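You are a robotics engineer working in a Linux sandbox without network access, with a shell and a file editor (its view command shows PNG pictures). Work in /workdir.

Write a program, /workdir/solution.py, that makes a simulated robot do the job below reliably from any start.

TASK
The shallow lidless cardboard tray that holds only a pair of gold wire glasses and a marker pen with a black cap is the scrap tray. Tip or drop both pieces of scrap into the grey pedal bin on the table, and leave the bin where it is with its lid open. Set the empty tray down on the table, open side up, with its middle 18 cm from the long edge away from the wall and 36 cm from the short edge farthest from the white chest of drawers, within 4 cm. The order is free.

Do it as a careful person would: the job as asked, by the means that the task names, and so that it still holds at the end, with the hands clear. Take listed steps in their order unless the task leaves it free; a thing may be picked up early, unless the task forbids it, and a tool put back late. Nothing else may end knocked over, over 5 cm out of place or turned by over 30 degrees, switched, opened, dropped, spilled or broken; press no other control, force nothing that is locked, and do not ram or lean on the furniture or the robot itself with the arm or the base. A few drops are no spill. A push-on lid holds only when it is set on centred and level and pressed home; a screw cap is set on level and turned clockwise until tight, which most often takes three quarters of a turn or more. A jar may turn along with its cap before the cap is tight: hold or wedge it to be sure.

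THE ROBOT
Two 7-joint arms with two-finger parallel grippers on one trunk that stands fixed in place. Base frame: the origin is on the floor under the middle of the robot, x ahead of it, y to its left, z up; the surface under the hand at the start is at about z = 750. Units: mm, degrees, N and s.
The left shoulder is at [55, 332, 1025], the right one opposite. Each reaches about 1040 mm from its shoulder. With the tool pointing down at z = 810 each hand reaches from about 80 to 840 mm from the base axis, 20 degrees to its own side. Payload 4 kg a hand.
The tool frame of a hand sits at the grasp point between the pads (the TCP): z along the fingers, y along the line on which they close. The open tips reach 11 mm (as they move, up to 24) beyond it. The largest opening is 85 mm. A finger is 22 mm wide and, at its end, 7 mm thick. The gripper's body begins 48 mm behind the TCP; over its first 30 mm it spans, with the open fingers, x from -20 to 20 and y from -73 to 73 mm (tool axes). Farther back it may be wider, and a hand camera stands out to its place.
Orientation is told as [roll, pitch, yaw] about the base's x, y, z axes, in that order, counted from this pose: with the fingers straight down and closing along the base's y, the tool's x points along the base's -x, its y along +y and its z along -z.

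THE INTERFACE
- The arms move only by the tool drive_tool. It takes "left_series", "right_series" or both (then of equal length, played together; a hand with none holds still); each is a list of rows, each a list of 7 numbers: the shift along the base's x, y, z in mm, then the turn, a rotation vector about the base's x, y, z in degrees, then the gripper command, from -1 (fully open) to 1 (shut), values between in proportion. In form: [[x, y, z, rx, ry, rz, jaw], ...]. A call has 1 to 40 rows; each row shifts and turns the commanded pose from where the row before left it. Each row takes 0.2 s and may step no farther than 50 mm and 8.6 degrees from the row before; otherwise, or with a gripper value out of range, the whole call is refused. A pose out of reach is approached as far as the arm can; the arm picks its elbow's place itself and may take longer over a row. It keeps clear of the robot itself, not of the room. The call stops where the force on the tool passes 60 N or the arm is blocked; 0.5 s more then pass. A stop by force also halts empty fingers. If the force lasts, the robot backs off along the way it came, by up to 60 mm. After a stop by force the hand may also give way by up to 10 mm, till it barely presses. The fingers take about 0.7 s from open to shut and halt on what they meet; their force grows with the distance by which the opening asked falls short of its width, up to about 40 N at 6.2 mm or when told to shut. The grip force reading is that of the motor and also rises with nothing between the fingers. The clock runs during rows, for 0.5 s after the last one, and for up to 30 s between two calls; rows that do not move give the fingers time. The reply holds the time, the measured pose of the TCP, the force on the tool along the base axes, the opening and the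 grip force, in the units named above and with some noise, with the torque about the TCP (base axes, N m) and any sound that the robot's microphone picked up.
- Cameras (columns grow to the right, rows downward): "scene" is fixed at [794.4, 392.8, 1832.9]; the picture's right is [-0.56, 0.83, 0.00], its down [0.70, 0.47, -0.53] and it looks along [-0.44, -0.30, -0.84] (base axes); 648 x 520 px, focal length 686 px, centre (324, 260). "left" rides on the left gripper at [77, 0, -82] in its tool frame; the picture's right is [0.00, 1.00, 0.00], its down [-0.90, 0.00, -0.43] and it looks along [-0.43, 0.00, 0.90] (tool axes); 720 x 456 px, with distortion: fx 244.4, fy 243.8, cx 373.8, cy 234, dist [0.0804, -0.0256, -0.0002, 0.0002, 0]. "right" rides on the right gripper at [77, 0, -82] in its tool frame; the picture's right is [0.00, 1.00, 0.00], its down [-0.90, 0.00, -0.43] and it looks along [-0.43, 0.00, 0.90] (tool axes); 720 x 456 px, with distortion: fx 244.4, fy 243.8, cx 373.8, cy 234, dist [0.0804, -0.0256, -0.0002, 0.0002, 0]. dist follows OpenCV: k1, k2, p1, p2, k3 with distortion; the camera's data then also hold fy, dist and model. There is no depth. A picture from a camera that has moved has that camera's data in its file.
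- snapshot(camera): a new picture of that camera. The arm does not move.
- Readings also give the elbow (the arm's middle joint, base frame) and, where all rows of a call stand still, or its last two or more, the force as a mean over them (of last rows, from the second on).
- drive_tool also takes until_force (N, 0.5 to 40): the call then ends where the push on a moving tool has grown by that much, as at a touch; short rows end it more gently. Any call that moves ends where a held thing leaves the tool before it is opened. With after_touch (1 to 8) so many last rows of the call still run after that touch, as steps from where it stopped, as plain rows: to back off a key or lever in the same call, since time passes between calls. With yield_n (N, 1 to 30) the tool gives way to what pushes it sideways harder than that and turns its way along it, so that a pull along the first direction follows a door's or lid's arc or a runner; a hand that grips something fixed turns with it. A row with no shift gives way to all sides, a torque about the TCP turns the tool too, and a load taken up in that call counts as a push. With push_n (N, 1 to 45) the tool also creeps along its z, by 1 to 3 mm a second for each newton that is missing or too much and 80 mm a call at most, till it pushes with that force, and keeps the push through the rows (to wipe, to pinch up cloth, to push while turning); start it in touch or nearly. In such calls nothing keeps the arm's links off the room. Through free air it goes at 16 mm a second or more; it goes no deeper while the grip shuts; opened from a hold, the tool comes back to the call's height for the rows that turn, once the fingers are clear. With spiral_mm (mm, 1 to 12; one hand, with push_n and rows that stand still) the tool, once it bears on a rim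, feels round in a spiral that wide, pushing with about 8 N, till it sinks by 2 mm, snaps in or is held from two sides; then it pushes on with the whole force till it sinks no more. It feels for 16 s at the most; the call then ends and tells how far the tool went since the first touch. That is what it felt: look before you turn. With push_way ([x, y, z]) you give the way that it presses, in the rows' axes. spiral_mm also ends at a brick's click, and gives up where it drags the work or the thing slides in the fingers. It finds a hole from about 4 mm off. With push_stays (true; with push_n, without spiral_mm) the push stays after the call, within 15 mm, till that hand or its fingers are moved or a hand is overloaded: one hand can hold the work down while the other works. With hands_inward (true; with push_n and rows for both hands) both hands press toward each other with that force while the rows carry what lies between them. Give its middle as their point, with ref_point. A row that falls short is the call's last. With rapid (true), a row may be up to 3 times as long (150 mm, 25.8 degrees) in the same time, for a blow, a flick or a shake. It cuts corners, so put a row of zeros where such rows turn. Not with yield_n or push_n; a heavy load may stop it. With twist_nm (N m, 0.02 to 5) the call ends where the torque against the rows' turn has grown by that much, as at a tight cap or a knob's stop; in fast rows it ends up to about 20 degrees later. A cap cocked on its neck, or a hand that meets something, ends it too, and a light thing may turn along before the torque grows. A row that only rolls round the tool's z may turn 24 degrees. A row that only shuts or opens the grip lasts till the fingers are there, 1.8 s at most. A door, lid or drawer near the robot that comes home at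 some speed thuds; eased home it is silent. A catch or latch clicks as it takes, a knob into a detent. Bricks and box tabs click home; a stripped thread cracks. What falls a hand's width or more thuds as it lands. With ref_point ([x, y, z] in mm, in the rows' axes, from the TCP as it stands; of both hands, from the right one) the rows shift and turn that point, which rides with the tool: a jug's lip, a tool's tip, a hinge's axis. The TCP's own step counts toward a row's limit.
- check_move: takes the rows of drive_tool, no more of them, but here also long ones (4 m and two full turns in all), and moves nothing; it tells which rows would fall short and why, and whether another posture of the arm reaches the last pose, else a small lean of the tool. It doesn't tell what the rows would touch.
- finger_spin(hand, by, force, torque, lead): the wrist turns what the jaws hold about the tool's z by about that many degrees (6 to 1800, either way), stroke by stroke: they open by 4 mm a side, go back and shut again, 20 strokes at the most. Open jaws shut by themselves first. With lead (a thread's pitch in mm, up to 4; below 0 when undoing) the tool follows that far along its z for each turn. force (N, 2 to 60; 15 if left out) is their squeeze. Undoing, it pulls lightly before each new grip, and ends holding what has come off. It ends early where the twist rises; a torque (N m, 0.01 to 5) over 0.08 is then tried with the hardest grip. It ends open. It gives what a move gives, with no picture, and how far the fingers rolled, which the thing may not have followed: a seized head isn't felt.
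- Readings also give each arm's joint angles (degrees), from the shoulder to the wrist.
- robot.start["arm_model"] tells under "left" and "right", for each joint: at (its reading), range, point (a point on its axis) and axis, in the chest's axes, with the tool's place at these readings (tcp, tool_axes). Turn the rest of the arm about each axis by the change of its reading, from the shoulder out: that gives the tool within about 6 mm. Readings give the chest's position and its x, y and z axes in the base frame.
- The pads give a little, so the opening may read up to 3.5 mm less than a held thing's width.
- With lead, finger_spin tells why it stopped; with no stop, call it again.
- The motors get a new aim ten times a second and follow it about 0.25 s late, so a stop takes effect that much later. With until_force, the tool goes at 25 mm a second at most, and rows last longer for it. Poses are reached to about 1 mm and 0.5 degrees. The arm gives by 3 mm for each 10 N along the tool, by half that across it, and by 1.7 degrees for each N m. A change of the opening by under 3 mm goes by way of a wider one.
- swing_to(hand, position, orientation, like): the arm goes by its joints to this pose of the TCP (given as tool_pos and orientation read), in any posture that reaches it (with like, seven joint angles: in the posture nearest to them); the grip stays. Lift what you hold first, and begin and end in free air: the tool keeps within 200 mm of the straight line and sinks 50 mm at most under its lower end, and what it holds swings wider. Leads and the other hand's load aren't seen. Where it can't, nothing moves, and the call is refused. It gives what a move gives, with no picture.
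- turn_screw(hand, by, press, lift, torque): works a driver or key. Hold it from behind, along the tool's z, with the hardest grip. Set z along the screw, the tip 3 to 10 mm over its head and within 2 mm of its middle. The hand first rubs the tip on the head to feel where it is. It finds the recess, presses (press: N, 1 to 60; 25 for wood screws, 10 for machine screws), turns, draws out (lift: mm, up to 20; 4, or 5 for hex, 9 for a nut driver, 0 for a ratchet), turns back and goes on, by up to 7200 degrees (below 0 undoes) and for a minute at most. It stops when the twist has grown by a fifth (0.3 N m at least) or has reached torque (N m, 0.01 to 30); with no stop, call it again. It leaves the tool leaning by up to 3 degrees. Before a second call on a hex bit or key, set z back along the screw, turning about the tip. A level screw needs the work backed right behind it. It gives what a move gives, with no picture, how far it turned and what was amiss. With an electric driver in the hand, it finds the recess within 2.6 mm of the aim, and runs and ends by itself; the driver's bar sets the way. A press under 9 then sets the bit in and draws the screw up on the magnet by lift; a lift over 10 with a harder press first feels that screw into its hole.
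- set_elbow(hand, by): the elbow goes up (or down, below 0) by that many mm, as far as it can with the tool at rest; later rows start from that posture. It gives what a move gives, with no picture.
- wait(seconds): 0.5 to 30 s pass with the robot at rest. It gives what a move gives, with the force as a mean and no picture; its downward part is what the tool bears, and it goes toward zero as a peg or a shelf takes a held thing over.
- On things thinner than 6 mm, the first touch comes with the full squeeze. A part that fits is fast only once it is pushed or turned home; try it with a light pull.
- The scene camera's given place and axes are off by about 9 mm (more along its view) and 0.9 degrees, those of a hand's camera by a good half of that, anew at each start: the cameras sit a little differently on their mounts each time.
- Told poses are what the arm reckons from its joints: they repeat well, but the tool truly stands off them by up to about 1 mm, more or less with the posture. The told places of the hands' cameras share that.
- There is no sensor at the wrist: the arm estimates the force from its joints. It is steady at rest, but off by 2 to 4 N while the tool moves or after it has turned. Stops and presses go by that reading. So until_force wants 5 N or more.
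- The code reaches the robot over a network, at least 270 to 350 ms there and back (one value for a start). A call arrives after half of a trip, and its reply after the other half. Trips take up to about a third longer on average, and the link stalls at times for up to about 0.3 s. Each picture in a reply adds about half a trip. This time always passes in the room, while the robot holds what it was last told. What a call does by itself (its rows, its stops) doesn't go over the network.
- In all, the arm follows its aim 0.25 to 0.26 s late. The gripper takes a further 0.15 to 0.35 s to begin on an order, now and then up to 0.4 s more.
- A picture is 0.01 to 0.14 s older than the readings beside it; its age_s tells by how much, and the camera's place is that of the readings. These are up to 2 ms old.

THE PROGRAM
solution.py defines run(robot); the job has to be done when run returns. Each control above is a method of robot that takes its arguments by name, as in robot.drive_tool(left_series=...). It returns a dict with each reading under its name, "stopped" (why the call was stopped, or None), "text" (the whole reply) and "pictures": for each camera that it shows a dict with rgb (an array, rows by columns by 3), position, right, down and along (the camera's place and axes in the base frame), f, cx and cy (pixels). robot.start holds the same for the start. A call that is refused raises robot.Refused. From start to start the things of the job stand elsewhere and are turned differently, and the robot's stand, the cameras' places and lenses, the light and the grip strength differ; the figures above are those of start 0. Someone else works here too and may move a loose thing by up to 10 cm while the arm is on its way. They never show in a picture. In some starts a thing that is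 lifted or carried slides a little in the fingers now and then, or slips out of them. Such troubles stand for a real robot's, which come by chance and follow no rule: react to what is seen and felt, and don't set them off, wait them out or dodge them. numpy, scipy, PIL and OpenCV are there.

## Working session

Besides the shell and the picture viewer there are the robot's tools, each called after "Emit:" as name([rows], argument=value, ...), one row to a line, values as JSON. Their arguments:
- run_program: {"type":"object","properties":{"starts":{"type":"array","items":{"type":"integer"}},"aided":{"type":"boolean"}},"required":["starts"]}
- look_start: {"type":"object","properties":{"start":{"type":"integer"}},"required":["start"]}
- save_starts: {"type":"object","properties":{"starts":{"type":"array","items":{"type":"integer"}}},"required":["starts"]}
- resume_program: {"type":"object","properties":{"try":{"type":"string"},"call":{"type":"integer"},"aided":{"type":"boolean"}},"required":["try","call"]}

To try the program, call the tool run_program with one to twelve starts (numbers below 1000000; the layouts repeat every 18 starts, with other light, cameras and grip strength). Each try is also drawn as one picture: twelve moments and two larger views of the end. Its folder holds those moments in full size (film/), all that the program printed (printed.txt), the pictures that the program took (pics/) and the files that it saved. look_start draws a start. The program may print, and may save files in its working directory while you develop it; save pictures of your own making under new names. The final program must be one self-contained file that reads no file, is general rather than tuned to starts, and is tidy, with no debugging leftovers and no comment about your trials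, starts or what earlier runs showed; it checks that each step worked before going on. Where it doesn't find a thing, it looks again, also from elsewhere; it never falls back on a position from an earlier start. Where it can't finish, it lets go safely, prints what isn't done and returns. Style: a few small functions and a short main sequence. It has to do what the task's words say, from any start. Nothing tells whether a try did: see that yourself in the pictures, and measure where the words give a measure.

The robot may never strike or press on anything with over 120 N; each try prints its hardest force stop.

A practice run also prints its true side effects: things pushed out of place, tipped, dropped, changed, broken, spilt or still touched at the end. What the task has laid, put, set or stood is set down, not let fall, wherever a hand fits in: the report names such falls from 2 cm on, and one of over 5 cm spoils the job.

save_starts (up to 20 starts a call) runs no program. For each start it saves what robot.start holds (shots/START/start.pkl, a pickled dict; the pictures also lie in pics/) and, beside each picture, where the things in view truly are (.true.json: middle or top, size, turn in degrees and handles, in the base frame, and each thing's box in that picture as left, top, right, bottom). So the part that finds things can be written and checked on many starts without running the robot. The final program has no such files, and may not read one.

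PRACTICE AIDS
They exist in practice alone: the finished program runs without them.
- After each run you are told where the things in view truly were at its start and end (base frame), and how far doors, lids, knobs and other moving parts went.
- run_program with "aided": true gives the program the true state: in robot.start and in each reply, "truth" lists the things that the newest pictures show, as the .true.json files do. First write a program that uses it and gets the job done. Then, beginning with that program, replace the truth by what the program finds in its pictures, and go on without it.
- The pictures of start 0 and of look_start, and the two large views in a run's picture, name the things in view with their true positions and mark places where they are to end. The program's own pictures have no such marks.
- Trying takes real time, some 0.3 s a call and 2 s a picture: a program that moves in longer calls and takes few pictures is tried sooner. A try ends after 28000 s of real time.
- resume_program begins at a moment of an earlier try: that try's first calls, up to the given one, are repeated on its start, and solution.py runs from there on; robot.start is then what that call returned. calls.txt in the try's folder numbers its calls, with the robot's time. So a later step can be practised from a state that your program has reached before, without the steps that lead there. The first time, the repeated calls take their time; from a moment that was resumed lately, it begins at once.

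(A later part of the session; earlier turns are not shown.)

Emit:
run_program(starts=[1,2,3,4,6,7,8,9], aided=true)

```text
start 1: the program ran to its end; ended at 74 s after 45 calls; force stops 0; side effects: none; picture: runs/004_start1/film.png
truly, at the start (base frame, mm): gold wire glasses middle [417.0, -2.0, 766.0], turned -90.0 degrees; marker pen middle [575.0, -14.0, 762.0], turned -93.0 degrees; left stock box middle [480.0, 0.0, 779.0], turned -90.0 degrees; packing table top [745.0, 100.0, 750.0], turned -90.0 degrees; pedal bin lid middle [553.0, 173.0, 1224.0], turned to 94.0 degrees (shut 0.0, open 94.0); pedal bin middle [459.0, 287.0, 922.0], turned -140.0 degrees; pedal middle [363.0, 402.0, 789.0], turned to -0.0 degrees (shut 0.0, open 6.0)
truly, at the end (base frame, mm): gold wire glasses middle [409.0, -8.0, 766.0], turned -87.0 degrees; marker pen middle [576.0, -13.0, 762.0], turned -93.0 degrees; left stock box middle [481.0, 2.0, 779.0], turned -90.0 degrees; pedal bin lid middle [553.0, 173.0, 1224.0], turned to 94.0 degrees (shut 0.0, open 94.0); pedal bin middle [459.0, 287.0, 922.0], turned -140.0 degrees; pedal middle [363.0, 402.0, 789.0], turned to -0.0 degrees (shut 0.0, open 6.0)
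truly, parts that move: pedal bin lid turns from 0 (shut) to 94 (open) degrees: 94 at the start, 94 to 94 on the way, 94 at the end; pedal turns from 0 (shut) to 6 (open) degrees: -0 at the start, -0 to -0 on the way, -0 at the end; right temple arm turns from 88 (shut) to 0 (open) degrees: 87.6 at the start, 87.6 to 87.6 on the way, 87.6 at the end; left temple arm turns from 85 (shut) to 0 (open) degrees: 85 at the start, 85 to 85 on the way, 85 at the end; left temple arm turns from 85 (shut) to 0 (open) degrees: -0 at the start, -0 to -0 on the way, -0 at the end; corner tab turns from 0 (shut) to 90 (open) degrees: 5 at the start, 5 to 5 on the way, 5 at the end; corner tab turns from 0 (shut) to 90 (open) degrees: 0 at the start, 0 to 0 on the way, 0 at the end; right temple arm turns from 88 (shut) to 0 (open) degrees: 0 at the start, 0 to 0 on the way, 0 at the end

start 2: the program ran to its end; ended at 86 s after 45 calls; force stops 0; side effects: none; picture: runs/004_start2/film.png
truly, at the start (base frame, mm): gold wire glasses middle [617.0, -152.0, 766.0], turned -90.0 degrees; marker pen middle [775.0, -164.0, 762.0], turned -93.0 degrees; left stock box middle [680.0, -150.0, 779.0], turned -90.0 degrees; packing table top [945.0, -50.0, 750.0], turned -90.0 degrees; pedal bin lid middle [589.0, 364.0, 1224.0], turned to 94.0 degrees (shut 0.0, open 94.0); pedal bin middle [608.0, 217.0, 922.0], turned 7.0 degrees
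truly, at the end (base frame, mm): gold wire glasses middle [616.0, -154.0, 766.0], turned -90.0 degrees; marker pen middle [776.0, -164.0, 762.0], turned -93.0 degrees; left stock box middle [681.0, -150.0, 779.0], turned -90.0 degrees; pedal bin lid middle [589.0, 364.0, 1224.0], turned to 94.0 degrees (shut 0.0, open 94.0); pedal bin middle [608.0, 217.0, 922.0], turned 7.0 degrees
truly, parts that move: pedal bin lid turns from 0 (shut) to 94 (open) degrees: 94 at the start, 94 to 94 on the way, 94 at the end; right temple arm turns from 88 (shut) to 0 (open) degrees: 87.6 at the start, 87.6 to 87.6 on the way, 87.6 at the end; left temple arm turns from 85 (shut) to 0 (open) degrees: 85 at the start, 85 to 85 on the way, 85 at the end; left temple arm turns from 85 (shut) to 0 (open) degrees: -0 at the start, -0 to -0 on the way, -0 at the end; pedal turns from 0 (shut) to 6 (open) degrees: -0 at the start, -0 to -0 on the way, -0 at the end; right temple arm turns from 88 (shut) to 0 (open) degrees: 0 at the start, 0 to 0 on the way, 0 at the end; corner tab turns from 0 (shut) to 90 (open) degrees: 5 at the start, 5 to 5 on the way, 5 at the end; corner tab turns from 0 (shut) to 90 (open) degrees: 0 at the start, 0 to 0 on the way, 0 at the end

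start 3: the program ran to its end; ended at 74 s after 45 calls; force stops 0; side effects: none; picture: runs/004_start3/film.png
truly, at the start (base frame, mm): gold wire glasses middle [417.0, -52.0, 766.0], turned -90.0 degrees; bin top [505.0, 301.0, 774.0], turned 97.0 degrees; marker pen middle [575.0, -64.0, 762.0], turned -93.0 degrees; left stock box middle [480.0, -50.0, 779.0], turned -90.0 degrees; packing table top [745.0, 50.0, 750.0], turned -90.0 degrees; pedal bin lid middle [358.0, 284.0, 1224.0], turned to 94.0 degrees (shut 0.0, open 94.0); pedal bin middle [505.0, 301.0, 922.0], turned 97.0 degrees; pedal middle [654.0, 318.0, 789.0], turned to -0.0 degrees (shut 0.0, open 6.0); lid ear middle [712.0, 307.0, 804.0], turned to 0.0 degrees (shut 0.0, open 90.0); corner tab middle [704.0, 262.0, 805.0], turned to 0.0 degrees (shut 0.0, open 90.0); lid ear middle [696.0, 466.0, 814.0], turned to 90.0 degrees (shut 0.0, open 90.0); box near end wall middle [696.0, 216.0, 806.0], turned to 3.0 degrees (shut 0.0, open 90.0); box near end wall middle [695.0, 214.0, 803.0], turned to 0.0 degrees (shut 0.0, open 90.0); corner tab middle [691.0, 169.0, 807.0], turned to 5.0 degrees (shut 0.0, open 90.0); corner tab middle [691.0, 167.0, 804.0], turned to 0.0 degrees (shut 0.0, open 90.0); tuck flap middle [775.0, 470.0, 843.0], turned to 90.0 degrees (shut 0.0, open 105.0)
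truly, at the end (base frame, mm): gold wire glasses middle [417.0, -51.0, 766.0], turned -90.0 degrees; bin top [505.0, 301.0, 774.0], turned 97.0 degrees; marker pen middle [577.0, -62.0, 762.0], turned -93.0 degrees; left stock box middle [482.0, -48.0, 779.0], turned -90.0 degrees; packing table top [745.0, 50.0, 750.0], turned -90.0 degrees; pedal bin lid middle [358.0, 284.0, 1224.0], turned to 94.0 degrees (shut 0.0, open 94.0); pedal bin middle [505.0, 301.0, 922.0], turned 97.0 degrees; pedal middle [654.0, 318.0, 789.0], turned to -0.0 degrees (shut 0.0, open 6.0); lid ear middle [712.0, 307.0, 804.0], turned to 0.0 degrees (shut 0.0, open 90.0); corner tab middle [704.0, 262.0, 805.0], turned to 0.0 degrees (shut 0.0, open 90.0); lid ear middle [696.0, 466.0, 814.0], turned to 90.0 degrees (shut 0.0, open 90.0); box near end wall middle [696.0, 216.0, 806.0], turned to 3.0 degrees (shut 0.0, open 90.0); corner tab middle [691.0, 169.0, 807.0], turned to 5.0 degrees (shut 0.0, open 90.0); tuck flap middle [775.0, 470.0, 843.0], turned to 90.0 degrees (shut 0.0, open 105.0); posting box lid middle [775.0, 483.0, 815.0], turned to 0.0 degrees (shut 90.0, open 0.0); posting box lid middle [807.0, 295.0, 804.0], turned to -0.0 degrees (shut 90.0, open 0.0)
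truly, parts that move: pedal bin lid turns from 0 (shut) to 94 (open) degrees: 94 at the start, 94 to 94 on the way, 94 at the end; pedal turns from 0 (shut) to 6 (open) degrees: -0 at the start, -0 to -0 on the way, -0 at the end; lid ear turns from 0 (shut) to 90 (open) degrees: 0 at the start, 0 to 0 on the way, 0 at the end; corner tab turns from 0 (shut) to 90 (open) degrees: 0 at the start, 0 to 5 on the way, 5 at the end; lid ear turns from 0 (shut) to 90 (open) degrees: 90 at the start, 90 to 90 on the way, 90 at the end; box near end wall turns from 0 (shut) to 90 (open) degrees: 3 at the start, 3 to 3 on the way, 3 at the end; box near end wall turns from 0 (shut) to 90 (open) degrees: 0 at the start, 0 to 0 on the way, 0 at the end; corner tab turns from 0 (shut) to 90 (open) degrees: 0 at the start, 0 to 0 on the way, 0 at the end

start 4: the program ran to its end; ended at 85 s after 45 calls; force stops 0; side effects: none; picture: runs/004_start4/film.png
truly, at the start (base frame, mm): gold wire glasses middle [417.0, -52.0, 766.0], turned -90.0 degrees; marker pen middle [575.0, -64.0, 762.0], turned -93.0 degrees; left stock box middle [480.0, -50.0, 779.0], turned -90.0 degrees; packing table top [745.0, 50.0, 750.0], turned -90.0 degrees; pedal bin lid middle [491.0, 170.0, 1224.0], turned to 94.0 degrees (shut 0.0, open 94.0); pedal bin middle [477.0, 317.0, 922.0], turned -175.0 degrees; pedal middle [463.0, 466.0, 789.0], turned to -0.0 degrees (shut 0.0, open 6.0)
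truly, at the end (base frame, mm): gold wire glasses middle [416.0, -51.0, 766.0], turned -90.0 degrees; marker pen middle [575.0, -64.0, 762.0], turned -93.0 degrees; left stock box middle [481.0, -50.0, 779.0], turned -90.0 degrees; pedal bin lid middle [491.0, 170.0, 1224.0], turned to 94.0 degrees (shut 0.0, open 94.0); pedal bin middle [477.0, 317.0, 922.0], turned -175.0 degrees; pedal middle [463.0, 466.0, 789.0], turned to -0.0 degrees (shut 0.0, open 6.0)
truly, parts that move: pedal bin lid turns from 0 (shut) to 94 (open) degrees: 94 at the start, 94 to 94 on the way, 94 at the end; pedal turns from 0 (shut) to 6 (open) degrees: -0 at the start, -0 to -0 on the way, -0 at the end; right temple arm turns from 88 (shut) to 0 (open) degrees: 87.6 at the start, 87.6 to 87.6 on the way, 87.6 at the end; left temple arm turns from 85 (shut) to 0 (open) degrees: 85 at the start, 85 to 85 on the way, 85 at the end; left temple arm turns from 85 (shut) to 0 (open) degrees: -0 at the start, -0 to -0 on the way, -0 at the end; corner tab turns from 0 (shut) to 90 (open) degrees: 5 at the start, 5 to 5 on the way, 5 at the end; corner tab turns from 0 (shut) to 90 (open) degrees: 0 at the start, 0 to 0 on the way, 0 at the end; right temple arm turns from 88 (shut) to 0 (open) degrees: 0 at the start, 0 to 0 on the way, 0 at the end

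start 6: the program ran to its end; ended at 83 s after 45 calls; force stops 0; side effects: none; picture: runs/004_start6/film.png
truly, at the start (base frame, mm): gold wire glasses middle [467.0, -102.0, 766.0], turned -90.0 degrees; marker pen middle [625.0, -114.0, 762.0], turned -93.0 degrees; left stock box middle [530.0, -100.0, 779.0], turned -90.0 degrees; packing table top [795.0, 0.0, 750.0], turned -90.0 degrees; pedal bin lid middle [628.0, 284.0, 1224.0], turned to 94.0 degrees (shut 0.0, open 94.0); pedal bin middle [480.0, 282.0, 922.0], turned -89.0 degrees; pedal middle [330.0, 280.0, 789.0], turned to -0.0 degrees (shut 0.0, open 6.0)
truly, at the end (base frame, mm): gold wire glasses middle [513.0, -107.0, 766.0], turned -104.0 degrees; marker pen middle [627.0, -114.0, 762.0], turned -99.0 degrees; left stock box middle [532.0, -99.0, 779.0], turned -90.0 degrees; packing table top [795.0, 0.0, 750.0], turned -90.0 degrees; pedal bin lid middle [628.0, 284.0, 1224.0], turned to 94.0 degrees (shut 0.0, open 94.0); pedal bin middle [480.0, 282.0, 922.0], turned -89.0 degrees; pedal middle [330.0, 280.0, 789.0], turned to -0.0 degrees (shut 0.0, open 6.0)
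truly, parts that move: pedal bin lid turns from 0 (shut) to 94 (open) degrees: 94 at the start, 94 to 94 on the way, 94 at the end; pedal turns from 0 (shut) to 6 (open) degrees: -0 at the start, -0 to -0 on the way, -0 at the end; right temple arm turns from 88 (shut) to 0 (open) degrees: 87.6 at the start, 87.6 to 87.6 on the way, 87.6 at the end; left temple arm turns from 85 (shut) to 0 (open) degrees: 85 at the start, 85 to 85 on the way, 85 at the end; left temple arm turns from 85 (shut) to 0 (open) degrees: -0 at the start, -0 to -0 on the way, -0 at the end; corner tab turns from 0 (shut) to 90 (open) degrees: 5 at the start, 5 to 5 on the way, 5 at the end; corner tab turns from 0 (shut) to 90 (open) degrees: 0 at the start, 0 to 0 on the way, 0 at the end; right temple arm turns from 88 (shut) to 0 (open) degrees: 0 at the start, 0 to 0 on the way, 0 at the end

start 7: the program ran to its end; ended at 84 s after 45 calls; force stops 0; side effects: none; picture: runs/004_start7/film.png
truly, at the start (base frame, mm): gold wire glasses middle [467.0, -102.0, 766.0], turned -90.0 degrees; marker pen middle [625.0, -114.0, 762.0], turned -93.0 degrees; left stock box middle [530.0, -100.0, 779.0], turned -90.0 degrees; packing table top [795.0, 0.0, 750.0], turned -90.0 degrees; pedal bin lid middle [601.0, 233.0, 1224.0], turned to 94.0 degrees (shut 0.0, open 94.0); pedal bin middle [454.0, 250.0, 922.0], turned -97.0 degrees; pedal middle [305.0, 267.0, 789.0], turned to -0.0 degrees (shut 0.0, open 6.0)
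truly, at the end (base frame, mm): gold wire glasses middle [467.0, -102.0, 766.0], turned -91.0 degrees; marker pen middle [626.0, -114.0, 762.0], turned -94.0 degrees; left stock box middle [531.0, -99.0, 779.0], turned -90.0 degrees; packing table top [795.0, 0.0, 750.0], turned -90.0 degrees; pedal bin lid middle [601.0, 233.0, 1224.0], turned to 94.0 degrees (shut 0.0, open 94.0); pedal bin middle [454.0, 250.0, 922.0], turned -97.0 degrees; pedal middle [305.0, 267.0, 789.0], turned to -0.0 degrees (shut 0.0, open 6.0)
truly, parts that move: pedal bin lid turns from 0 (shut) to 94 (open) degrees: 94 at the start, 94 to 94 on the way, 94 at the end; pedal turns from 0 (shut) to 6 (open) degrees: -0 at the start, -0 to -0 on the way, -0 at the end; right temple arm turns from 88 (shut) to 0 (open) degrees: 87.6 at the start, 87.6 to 87.6 on the way, 87.6 at the end; left temple arm turns from 85 (shut) to 0 (open) degrees: 85 at the start, 85 to 85 on the way, 85 at the end; left temple arm turns from 85 (shut) to 0 (open) degrees: -0 at the start, -0 to -0 on the way, -0 at the end; corner tab turns from 0 (shut) to 90 (open) degrees: 5 at the start, 5 to 5 on the way, 5 at the end; corner tab turns from 0 (shut) to 90 (open) degrees: 0 at the start, 0 to 0 on the way, 0 at the end; right temple arm turns from 88 (shut) to 0 (open) degrees: 0 at the start, 0 to 0 on the way, 0 at the end

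start 8: the program ran to its end; ended at 82 s after 45 calls; force stops 0; side effects: none; picture: runs/004_start8/film.png
truly, at the start (base frame, mm): gold wire glasses middle [467.0, -52.0, 766.0], turned -90.0 degrees; marker pen middle [625.0, -64.0, 762.0], turned -93.0 degrees; left stock box middle [530.0, -50.0, 779.0], turned -90.0 degrees; packing table top [795.0, 50.0, 750.0], turned -90.0 degrees; pedal bin lid middle [500.0, 437.0, 1224.0], turned to 94.0 degrees (shut 0.0, open 94.0); pedal bin middle [480.0, 290.0, 922.0], turned -8.0 degrees; pedal middle [460.0, 141.0, 789.0], turned to -0.0 degrees (shut 0.0, open 6.0)
truly, at the end (base frame, mm): gold wire glasses middle [466.0, -52.0, 766.0], turned -89.0 degrees; marker pen middle [625.0, -63.0, 762.0], turned -93.0 degrees; left stock box middle [530.0, -49.0, 779.0], turned -90.0 degrees; packing table top [795.0, 50.0, 750.0], turned -90.0 degrees; pedal bin lid middle [500.0, 437.0, 1224.0], turned to 94.0 degrees (shut 0.0, open 94.0); pedal bin middle [480.0, 290.0, 922.0], turned -8.0 degrees; pedal middle [460.0, 141.0, 789.0], turned to -0.0 degrees (shut 0.0, open 6.0)
truly, parts that move: pedal bin lid turns from 0 (shut) to 94 (open) degrees: 94 at the start, 94 to 94 on the way, 94 at the end; pedal turns from 0 (shut) to 6 (open) degrees: -0 at the start, -0 to -0 on the way, -0 at the end; right temple arm turns from 88 (shut) to 0 (open) degrees: 87.6 at the start, 87.6 to 87.6 on the way, 87.6 at the end; left temple arm turns from 85 (shut) to 0 (open) degrees: 85 at the start, 85 to 85 on the way, 85 at the end; left temple arm turns from 85 (shut) to 0 (open) degrees: -0 at the start, -0 to -0 on the way, -0 at the end; corner tab turns from 0 (shut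) to 90 (open) degrees: 5 at the start, 5 to 5 on the way, 5 at the end; corner tab turns from 0 (shut) to 90 (open) degrees: 0 at the start, 0 to 0 on the way, 0 at the end; right temple arm turns from 88 (shut) to 0 (open) degrees: 0 at the start, 0 to 0 on the way, 0 at the end

start 9: the program ran to its end; ended at 81 s after 45 calls; force stops 0; side effects: none; picture: runs/004_start9/film.png
truly, at the start (base frame, mm): gold wire glasses middle [417.0, -102.0, 766.0], turned -90.0 degrees; bin top [436.0, 262.0, 774.0], turned 11.0 degrees; marker pen middle [575.0, -114.0, 762.0], turned -93.0 degrees; left stock box middle [480.0, -100.0, 779.0], turned -90.0 degrees; packing table top [745.0, 0.0, 750.0], turned -90.0 degrees; pedal bin lid middle [408.0, 407.0, 1224.0], turned to 94.0 degrees (shut 0.0, open 94.0); pedal bin middle [436.0, 262.0, 922.0], turned 11.0 degrees; pedal middle [465.0, 115.0, 789.0], turned to -0.0 degrees (shut 0.0, open 6.0); box near end wall middle [696.0, 166.0, 806.0], turned to 3.0 degrees (shut 0.0, open 90.0); corner tab middle [704.0, 212.0, 805.0], turned to 0.0 degrees (shut 0.0, open 90.0); box near end wall middle [695.0, 164.0, 803.0], turned to 0.0 degrees (shut 0.0, open 90.0); lid ear middle [712.0, 257.0, 804.0], turned to 0.0 degrees (shut 0.0, open 90.0); corner tab middle [691.0, 119.0, 807.0], turned to 5.0 degrees (shut 0.0, open 90.0); corner tab middle [691.0, 117.0, 804.0], turned to 0.0 degrees (shut 0.0, open 90.0); lid ear middle [696.0, 416.0, 814.0], turned to 90.0 degrees (shut 0.0, open 90.0); left temple arm middle [427.0, -106.0, 755.0], turned to 85.0 degrees (shut 85.0, open 0.0)
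truly, at the end (base frame, mm): gold wire glasses middle [416.0, -102.0, 766.0], turned -90.0 degrees; bin top [436.0, 262.0, 774.0], turned 11.0 degrees; marker pen middle [573.0, -114.0, 762.0], turned -94.0 degrees; left stock box middle [478.0, -99.0, 779.0], turned -90.0 degrees; packing table top [745.0, 0.0, 750.0], turned -90.0 degrees; pedal bin lid middle [408.0, 407.0, 1224.0], turned to 94.0 degrees (shut 0.0, open 94.0); pedal bin middle [436.0, 262.0, 922.0], turned 11.0 degrees; pedal middle [465.0, 115.0, 789.0], turned to -0.0 degrees (shut 0.0, open 6.0); corner tab middle [691.0, 119.0, 807.0], turned to 5.0 degrees (shut 0.0, open 90.0)
truly, parts that move: pedal bin lid turns from 0 (shut) to 94 (open) degrees: 94 at the start, 94 to 94 on the way, 94 at the end; pedal turns from 0 (shut) to 6 (open) degrees: -0 at the start, -0 to -0 on the way, -0 at the end; box near end wall turns from 0 (shut) to 90 (open) degrees: 3 at the start, 3 to 3 on the way, 3 at the end; corner tab turns from 0 (shut) to 90 (open) degrees: 0 at the start, 0 to 5 on the way, 5 at the end; box near end wall turns from 0 (shut) to 90 (open) degrees: 0 at the start, 0 to 0 on the way, 0 at the end; lid ear turns from 0 (shut) to 90 (open) degrees: 0 at the start, 0 to 0 on the way, 0 at the end; corner tab turns from 0 (shut) to 90 (open) degrees: 0 at the start, 0 to 0 on the way, 0 at the end; lid ear turns from 0 (shut) to 90 (open) degrees: 90 at the start, 90 to 90 on the way, 90 at the end
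```

```bash
cd /workdir; head -1 runs/004_start1/log.txt; for s in 1 2 3 4 6 7 8 9; do echo "== $s"; grep -h -E "stopped|sound|heard" runs/004_start$s/log.txt | sed -E 's/ q \[.*el \[[^]]*\]//' | cut -c1-260; done; echo; sed -E 's/ q \[.*el \[[^]]*\]//; s/\.0([],])/\1/g' runs/004_start6/log.txt | grep -v -e '^left' -e '^right' -e '^chest' -e "X {}" | cut -c1-140
```

```text
swing t 4.6 [459.8, -60.1, 1019.6] [0.0, -0.1, 0.1] F [-0.5, -0.5, -0.4] w 85.1 0.0 q [28.8, 25.3, -8.0, 79.1, 3.5, 75.8, 143.2] el [220.0, -249.1, 1405.9] None []
== 1
move t 21.5 [417.1, -34.0, 860.9] [-0.1, -0.1, -90.1] F [0.6, -0.7, -0.5] w 0.0 30.1 stopped in row 1 (right hand): the held thing left the tool; the commanded pose is now the measured one []
== 2
== 3
== 4
== 6
== 7
== 8
== 9

swing t 16.3 [510.1, -160.5, 1019.9] [0.3, 0, -0.2] F [0.5, -0.4, 1] w 85.2 0.0 None []
t: 16.3
   SEE a [([530, -100, 779], -90, 0), ([467, -102, 766], -90, 5), ([625, -114, 762], -93, 90), ([480, 282, 922], -89, 0)]
move t 20.0 [529.8, -129.8, 939.2] [-0.4, 0.2, -89.7] F [-0.1, 1, 1.7] w 85.2 0.1 None []
   SEE b [([530, -100, 779], -90, 0), ([467, -102, 766], -90, 5), ([625, -114, 762], -93, 90), ([480, 282, 922], -89, 0)]
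   SEE c [([530, -100, 779], -90, 0), ([467, -102, 766], -90, 5), ([625, -114, 762], -93, 90), ([480, 282, 922], -89, 0)]
move t 22.5 [468.8, -134.2, 849.8] [0.2, -0.1, -89.8] F [-0.2, 1, 1.5] w 61.9 0.1 None []
   SEE d [([530, -100, 779], -90, 0), ([467, -102, 766], -90, 5), ([625, -114, 762], -93, 90), ([480, 282, 922], -89, 0)]
move t 24.0 [469.4, -133.9, 850.4] [0.1, -0.1, -90.3] F [-0.9, 1.4, 1.6] w 62.4 0.1 None []
move t 27.7 [469.9, -134.2, 779.4] [0.1, -0.1, -90.3] F [0, 0.3, 0] w 61.9 0.0 None []
grip t 29.7 [469.9, -134.2, 779.8] [0.2, -0.1, -90.3] F [-0.4, 0.4, -0.6] w 48.0 28.9 None []
move t 31.5 [466.8, -133.8, 859.7] [0.1, -0.1, -90.3] F [-0.3, -0.1, -1] w 48.0 28.5 None []
   SEE e [([530, -100, 779], -90, 0), ([466, -101, 846], -89, 4), ([625, -114, 762], -100, 90), ([480, 282, 922], -89, 0)]
move t 34.4 [466.8, -133.5, 999.6] [0.1, -0.1, -90.3] F [0.2, 0.1, -0.7] w 48.0 28.8 None []
   SEE e [([530, -100, 779], -90, 0), ([466, -101, 986], -89, 4), ([625, -114, 762], -100, 90), ([480, 282, 922], -89, 0)]
move t 37.1 [466, -134.9, 1129.3] [0.1, -0.1, -90.3] F [1.1, -0.4, -1.6] w 48.0 29.0 None []
   SEE e [([530, -100, 779], -90, 0), ([466, -102, 1116], -89, 4), ([625, -114, 762], -100, 90), ([480, 282, 922], -89, 0)]
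move t 40.1 [467.2, -283.8, 1130.1] [-0.2, -0.2, -90.3] F [1.2, 0.3, -0.2] w 48.0 29.0 None []
   SEE e [([530, -100, 779], -90, 0), ([467, -251, 1116], -89, 4), ([625, -114, 762], -100, 90), ([480, 282, 922], -89, 0)]
move t 43.5 [467, -133.1, 1000.6] [-0.1, -0.1, -90.3] F [0.5, -0.9, -0.5] w 48.0 28.4 None []
   SEE e [([530, -100, 779], -90, 0), ([466, -101, 987], -89, 4), ([625, -114, 762], -100, 90), ([480, 282, 922], -89, 0)]
move t 47.1 [467.5, -134.2, 783] [0, -0.1, -90.3] F [0.1, -0.8, -0.7] w 48.0 28.9 None []
   SEE e [([530, -100, 779], -90, 0), ([467, -102, 769], -89, 4), ([625, -114, 762], -100, 90), ([480, 282, 922], -89, 0)]
grip t 49.0 [467.4, -134.2, 782.6] [-0.1, -0.1, -90.3] F [0.1, -0.5, -0.6] w 61.7 0.0 None []
move t 50.5 [466.8, -134.8, 900.4] [0, -0.1, -90.3] F [-0.1, -0.6, -0.6] w 61.7 0.0 None []
   SEE f [([530, -100, 779], -90, 0), ([466, -102, 766], -89, 5), ([625, -114, 762], -93, 90), ([480, 282, 922], -89, 0)]
move t 54.2 [531.1, -180.3, 899.8] [-0.1, 0, 0.1] F [1.2, -2.3, -1] w 29.5 0.0 None []
   SEE f [([530, -100, 779], -90, 0), ([466, -102, 766], -89, 5), ([625, -114, 762], -93, 90), ([480, 282, 922], -89, 0)]
move t 55.8 [529.6, -180, 859.9] [-0.1, -0.1, 0] F [0.9, -0.7, -0.8] w 29.5 0.1 None []
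move t 58.9 [530.4, -182, 802.4] [-0.2, -0.1, 0] F [-0.2, 0, -0.5] w 29.5 0.1 None []
grip t 60.7 [530.1, -182, 802.4] [-0.1, -0.1, 0] F [0.5, -0.1, 0.6] w 2.9 23.6 None []
move t 61.8 [530.2, -181.7, 822] [-0.3, 0, -0.1] F [-1.2, -0.4, -2.2] w 2.9 23.9 None []
   SEE g [([530, -100, 798], -90, 0), ([512, -108, 785], -105, 4), ([625, -114, 781], -99, 90), ([480, 282, 922], -89, 0)]
move t 64.0 [529.8, -280.7, 822.5] [0.3, -0.1, -0.1] F [-0.5, -0.4, 0.2] w 2.9 24.0 None []
   SEE g [([530, -199, 779], -90, 0), ([512, -207, 766], -105, 4), ([625, -213, 762], 179, 90), ([480, 282, 922], -89, 0)]
move t 66.8 [530.7, -280.7, 949.7] [-0.1, 0.3, -0.1] F [0, 0.2, -2.1] w 3.1 24.4 None []
   SEE g [([529, -200, 900], -90, 3), ([511, -208, 887], -105, 2), ([624, -215, 881], -123, 92), ([480, 282, 922], -89, 0)]
move t 69.7 [529, -280, 1100.1] [0.1, -0.1, 0] F [0.2, 0.1, -1.4] w 3.1 23.7 None []
   SEE g [([529, -200, 1050], -90, 3), ([510, -208, 1038], -105, 2), ([623, -215, 1032], -117, 92), ([480, 282, 922], -89, 0)]
move t 73.8 [530.9, -180.9, 849.6] [0, -0.1, 0] F [0.1, -1.4, -0.6] w 3.1 24.1 None []
   SEE g [([530, -100, 800], -90, 3), ([511, -109, 787], -105, 2), ([625, -116, 781], -114, 93), ([480, 282, 922], -89, 0)]
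move t 75.7 [533.3, -180.2, 819] [0.3, -1, -0.1] F [-4.3, -2.2, 28.2] w 2.9 24.5 None []
   SEE g [([533, -98, 779], -90, 0), ([514, -106, 766], -104, 5), ([627, -114, 762], 91, 90), ([480, 282, 922], -89, 0)]
grip t 78.5 [533, -180.5, 819.2] [0.3, -1, -0.1] F [0.7, -0.4, -0.1] w 30.0 0.1 None []
move t 80.0 [526.9, -182.1, 883.7] [0, 0, -0.1] F [-0.1, 0.4, -1.5] w 30.0 0.0 None []
move t 83.0 [248.8, -499.5, 999.9] [0.4, 29.7, 0.1] F [-1.1, -0.8, -1.4] w 30.0 0.0 None []
```

```bash
cd /workdir; python3 - <<'E'
import re,pickle,numpy as np
for s in (1,2,3,4,6,7,8,9):
    out=[];p=None
    for l in open(f'runs/004_start{s}/log.txt'):
        m=re.match(r'(move|grip|swing) t (\S+) (\[.*?\]).* w (\S+) (\S+)',l)
        if m: p=np.array(eval(m[3])); t=m[2]; w=m[4]; f=m[5]
        if l.startswith('swing'): print(s,l[:14],l[l.index(' q '):l.index(' el ')])
        m=re.match(r'   SEE ([eg]) (.*)',l)
        if m:
            T=eval(m[2]); k=1 if m[1]=='e' else 0
            out.append(f"{m[1]}:{T[k][0][2]-p[2]:.0f}/{T[k][2]}")
    print('   ',' '.join(out))
for s in range(18):
    d=pickle.load(open(f'shots/{s}/start.pkl','rb')); print(s,np.round(d['left_joint angles']).astype(int),np.round(d['right_joint angles']).astype(int))
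E
grep -B3 -A3 "left the tool" runs/004_start1/log.txt | sed -E 's/ q \[.*el \[[^]]*\]//; s/\.0([],])/\1/g'| cut -c1-150; grep -m3 -A1 "w 2\.\|w 3\." runs/004_start2/log.txt | grep X
```

```text
1 swing t 4.6 [4  q [28.8, 25.3, -8.0, 79.1, 3.5, 75.8, 143.2]
    e:-71/28 e:-71/28 e:-339/28 e:-340/28 e:-210/28 e:-32/4 g:-24/0 g:-28/0 g:-28/0 g:-28/0 g:-28/0 g:-27/0
2 swing t 16.4 [  q [-1.6, 49.6, -40.2, 42.7, 29.5, 94.6, 155.3]
    g:-23/1 g:-27/1 g:-26/1 g:-27/1 g:-30/1 g:-29/0 e:-12/5 e:-12/5 e:-11/5 e:-12/5 e:-12/5 e:-15/1
3 swing t 4.5 [4  q [24.1, 21.9, -6.5, 84.3, 2.4, 74.1, 149.3]
    g:-23/0 g:-29/1 g:-29/1 g:-30/1 g:-30/1 g:-29/0 e:-14/4 e:-17/2 e:-16/2 e:-16/2 e:-16/2 e:-17/1
4 swing t 16.0 [  q [23.0, 21.9, -8.1, 84.3, 2.9, 74.0, 148.7]
    g:-24/0 g:-24/0 g:-24/0 g:-25/0 g:-24/0 g:-24/0 e:-14/5 e:-14/5 e:-13/5 e:-14/5 e:-13/5 e:-14/5
6 swing t 16.3 [  q [9.7, 25.9, -16.8, 79.1, 7.2, 76.0, 153.2]
    e:-14/4 e:-14/4 e:-13/4 e:-14/4 e:-14/4 e:-14/4 g:-24/0 g:-44/0 g:-50/3 g:-50/3 g:-50/3 g:-40/0
7 swing t 16.2 [  q [10.0, 26.0, -16.5, 78.9, 7.3, 76.2, 153.2]
    g:-24/0 g:-24/0 g:-24/0 g:-24/0 g:-23/0 g:-23/0 e:-13/5 e:-13/5 e:-12/5 e:-13/5 e:-12/5 e:-12/5
8 swing t 15.9 [  q [15.0, 28.9, -18.2, 74.7, 8.8, 77.9, 147.0]
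    g:-23/0 g:-24/0 g:-24/0 g:-24/0 g:-23/0 g:-23/0 e:-14/5 e:-14/5 e:-14/5 e:-14/5 e:-14/5 e:-14/5
9 swing t 16.3 [  q [17.2, 19.2, -7.7, 88.2, 2.6, 73.0, 155.0]
    e:-14/5 e:-15/2 e:-15/2 e:-15/2 e:-18/1 e:-16/1 g:-24/0 g:-24/0 g:-23/0 g:-24/0 g:-23/0 g:-24/0
0 [ -69   27 -103   90   26   96  148] [ 81  -7  74  93   7  89 173]
1 [ -69   27 -103   90   26   96  148] [ 81  -8  74  93   7  89 173]
2 [ -65   33 -109   90   32  100  139] [-108  -17  -81   90  -17   93 -154]
3 [-33  25 -55  69  20  95 163] [104 -28  70  93  26  97 146]
4 [-110  -22  -76   90  -21   95 -148] [-108  -19  -79   90  -18   94 -152]
5 [-109  -20  -78   90  -20   94 -150] [-108  -19  -79   90  -18   94 -152]
6 [-107  -15  -83   90  -15   92 -156] [-108  -18  -80   90  -18   93 -153]
7 [110 -35  66  93  32 101 138] [-108  -18  -80   90  -18   93 -152]
8 [-107  -15  -83   90  -15   92 -156] [-108  -18  -80   90  -18   93 -153]
9 [-21  26 -58  69  22  96 147] [-108  -18  -80   90  -18   93 -152]
10 [113 -38  63  93  34 104 134] [105 -28  70  93  26  97 146]
11 [-109  -21  -77   90  -20   94 -149] [-108  -18  -80   90  -18   93 -153]
12 [ -69   27 -103   90   26   96  148] [ 81  -7  74  93   7  89 173]
13 [-17  24 -50  70  18  94 151] [-109  -21  -77   90  -21   95 -149]
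14 [ -8  20 -34  70  11  93 157] [105 -28  70  93  26  97 146]
15 [-108  -18  -80   90  -18   93 -152] [ 81  -7  74  93   7  89 173]
16 [ -62   37 -112   90   35  103  135] [105 -28  70  93  26  97 146]
17 [108 -32  67  93  30  99 141] [-108  -19  -79   90  -18   94 -152]
move t 20.0 [417.1, -34.1, 860.8] [-0.1, -0.1, -90.1] F [0.6, -0.1, -1.1] w 41.2 2.1 None []
   X {} [0.03, 0.01, 0.13]
   SEE e [([480, 0, 779], -90, 0), ([414, -16, 790], -92, 28), ([575, -14, 762], -93, 90), ([459, 287, 922], -140, 0)]
move t 21.5 [417.1, -34, 860.9] [-0.1, -0.1, -90.1] F [0.6, -0.7, -0.5] w 0.0 30.1 stopped in row 1 (right hand): the held thing left the tool; the co
   X {} [0.03, 0.02, 0.18]
   SEE e [([480, 0, 779], -90, 0), ([414, -16, 790], -92, 28), ([575, -14, 762], -93, 90), ([459, 287, 922], -140, 0)]
move t 25.6 [416.7, -34, 1129.4] [-0.1, -0.1, -90.2] F [0.8, -0.8, 0] w 0.0 29.9 None []
   X {} [0.21, 0.1, 0.05]
   X {} [0.36, 0.18, 0.14]
   X {} [0.0, -0.08, 0.05]
```

```bash
cd /workdir; cat > dev/data.py <<'E'
import pickle,json,glob,numpy as np
def shot(s):
    d=pickle.load(open(f'/workdir/shots/{s}/start.pkl','rb')); T={}
    for c in ('scene','left','right'):
        for t in json.load(open(f'/workdir/shots/{s}/pics/000_{c}.true.json'))['things']: T[t['name']]=t
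    return d,T
def things(t): return {x['name']:x for x in (t['things'] if isinstance(t,dict) else t)}
def snaps(run):
    out=[]
    for f in sorted(glob.glob(f'/workdir/runs/{run}/snap*.pkl')):
        d=pickle.load(open(f,'rb')); d['name']=f.split('/')[-1][:-4]; d['T']=things(d['truth']) if d.get('truth') else {}; out.append(d)
    return out
def lid_az(T): return (T['pedal bin']['yaw']+90+180)%360-180
def corner(T): return np.array(T['left stock box']['centre'][:2])-[175,540]
E
cat > dev/vis.py <<'E'
import cv2, numpy as np
from scipy.optimize import least_squares
from scipy.spatial.transform import Rotation
def project(pic, points):
    local = (points - pic["position"]) @ np.array([pic["right"], pic["down"], pic["along"]]).T
    flat = local[..., :2] / np.maximum(local[..., 2:], 1e-3)
    r2 = (flat ** 2).sum(-1, keepdims=True)
    k1, k2 = pic.get("dist", (0, 0))[:2]
    pixels = flat * (1 + k1 * r2 + k2 * r2 ** 2) * [pic["f"], pic.get("fy", pic["f"])] + [pic["cx"], pic["cy"]]
    return np.where(r2 < 3.5, pixels, -1e4).astype(np.float32)
def sample(pic, image, points):
    return cv2.remap(image, project(pic, points), None, cv2.INTER_LINEAR, borderValue=(np.nan,) * 4)
E
python3 - <<'E'
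import sys; sys.path.insert(0,'dev')
from data import *; from vis import *
rows=[]
for s in (0,3,9,12,16,2):
    d,T=shot(s); c=T['pedal bin']['centre']; row=[]
    for cam in ('scene','left'):
        p=d['pictures'][cam]; X,Y=np.meshgrid(c[0]+np.arange(-150,150.),c[1]+np.arange(-150,150.),indexing='ij')
        im=np.nan_to_num(sample(p,p['rgb'].astype(np.float32),np.dstack([X,Y,X*0+1095])))[:,:,::-1]
        im=(255*(im/255)**0.6).astype(np.uint8).copy()
        for a in range(0,360,15): cv2.circle(im,(int(150.5+125*np.cos(np.radians(a))),int(150.5+125*np.sin(np.radians(a)))),1,(0,0,255),-1)
        row.append(im)
    p=d['pictures']['scene']; a=np.radians(lid_az(T)); n=np.array([np.cos(a),np.sin(a),0]); t=np.array([-n[1],n[0],0]); up=np.array([0,0,1])*np.cos(.07)+n*np.sin(.07)
    U,V=np.meshgrid(np.arange(-150,150.)*1.2,-np.arange(-150,150.)*1.2)
    P=np.array([c[0],c[1],1224])+136*n+U[...,None]*t+V[...,None]*up
    im=np.nan_to_num(sample(p,p['rgb'].astype(np.float32),P))[:,:,::-1].astype(np.uint8).copy()
    for a in range(0,360,15): cv2.circle(im,(int(150.5+125/1.2*np.cos(np.radians(a))),int(150.5+125/1.2*np.sin(np.radians(a)))),1,(0,0,255),-1)
    row.append(im); rows.append(np.vstack(row))
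cv2.imwrite('pics/a.png',np.hstack(rows))
E
```

```text
(no output)
```

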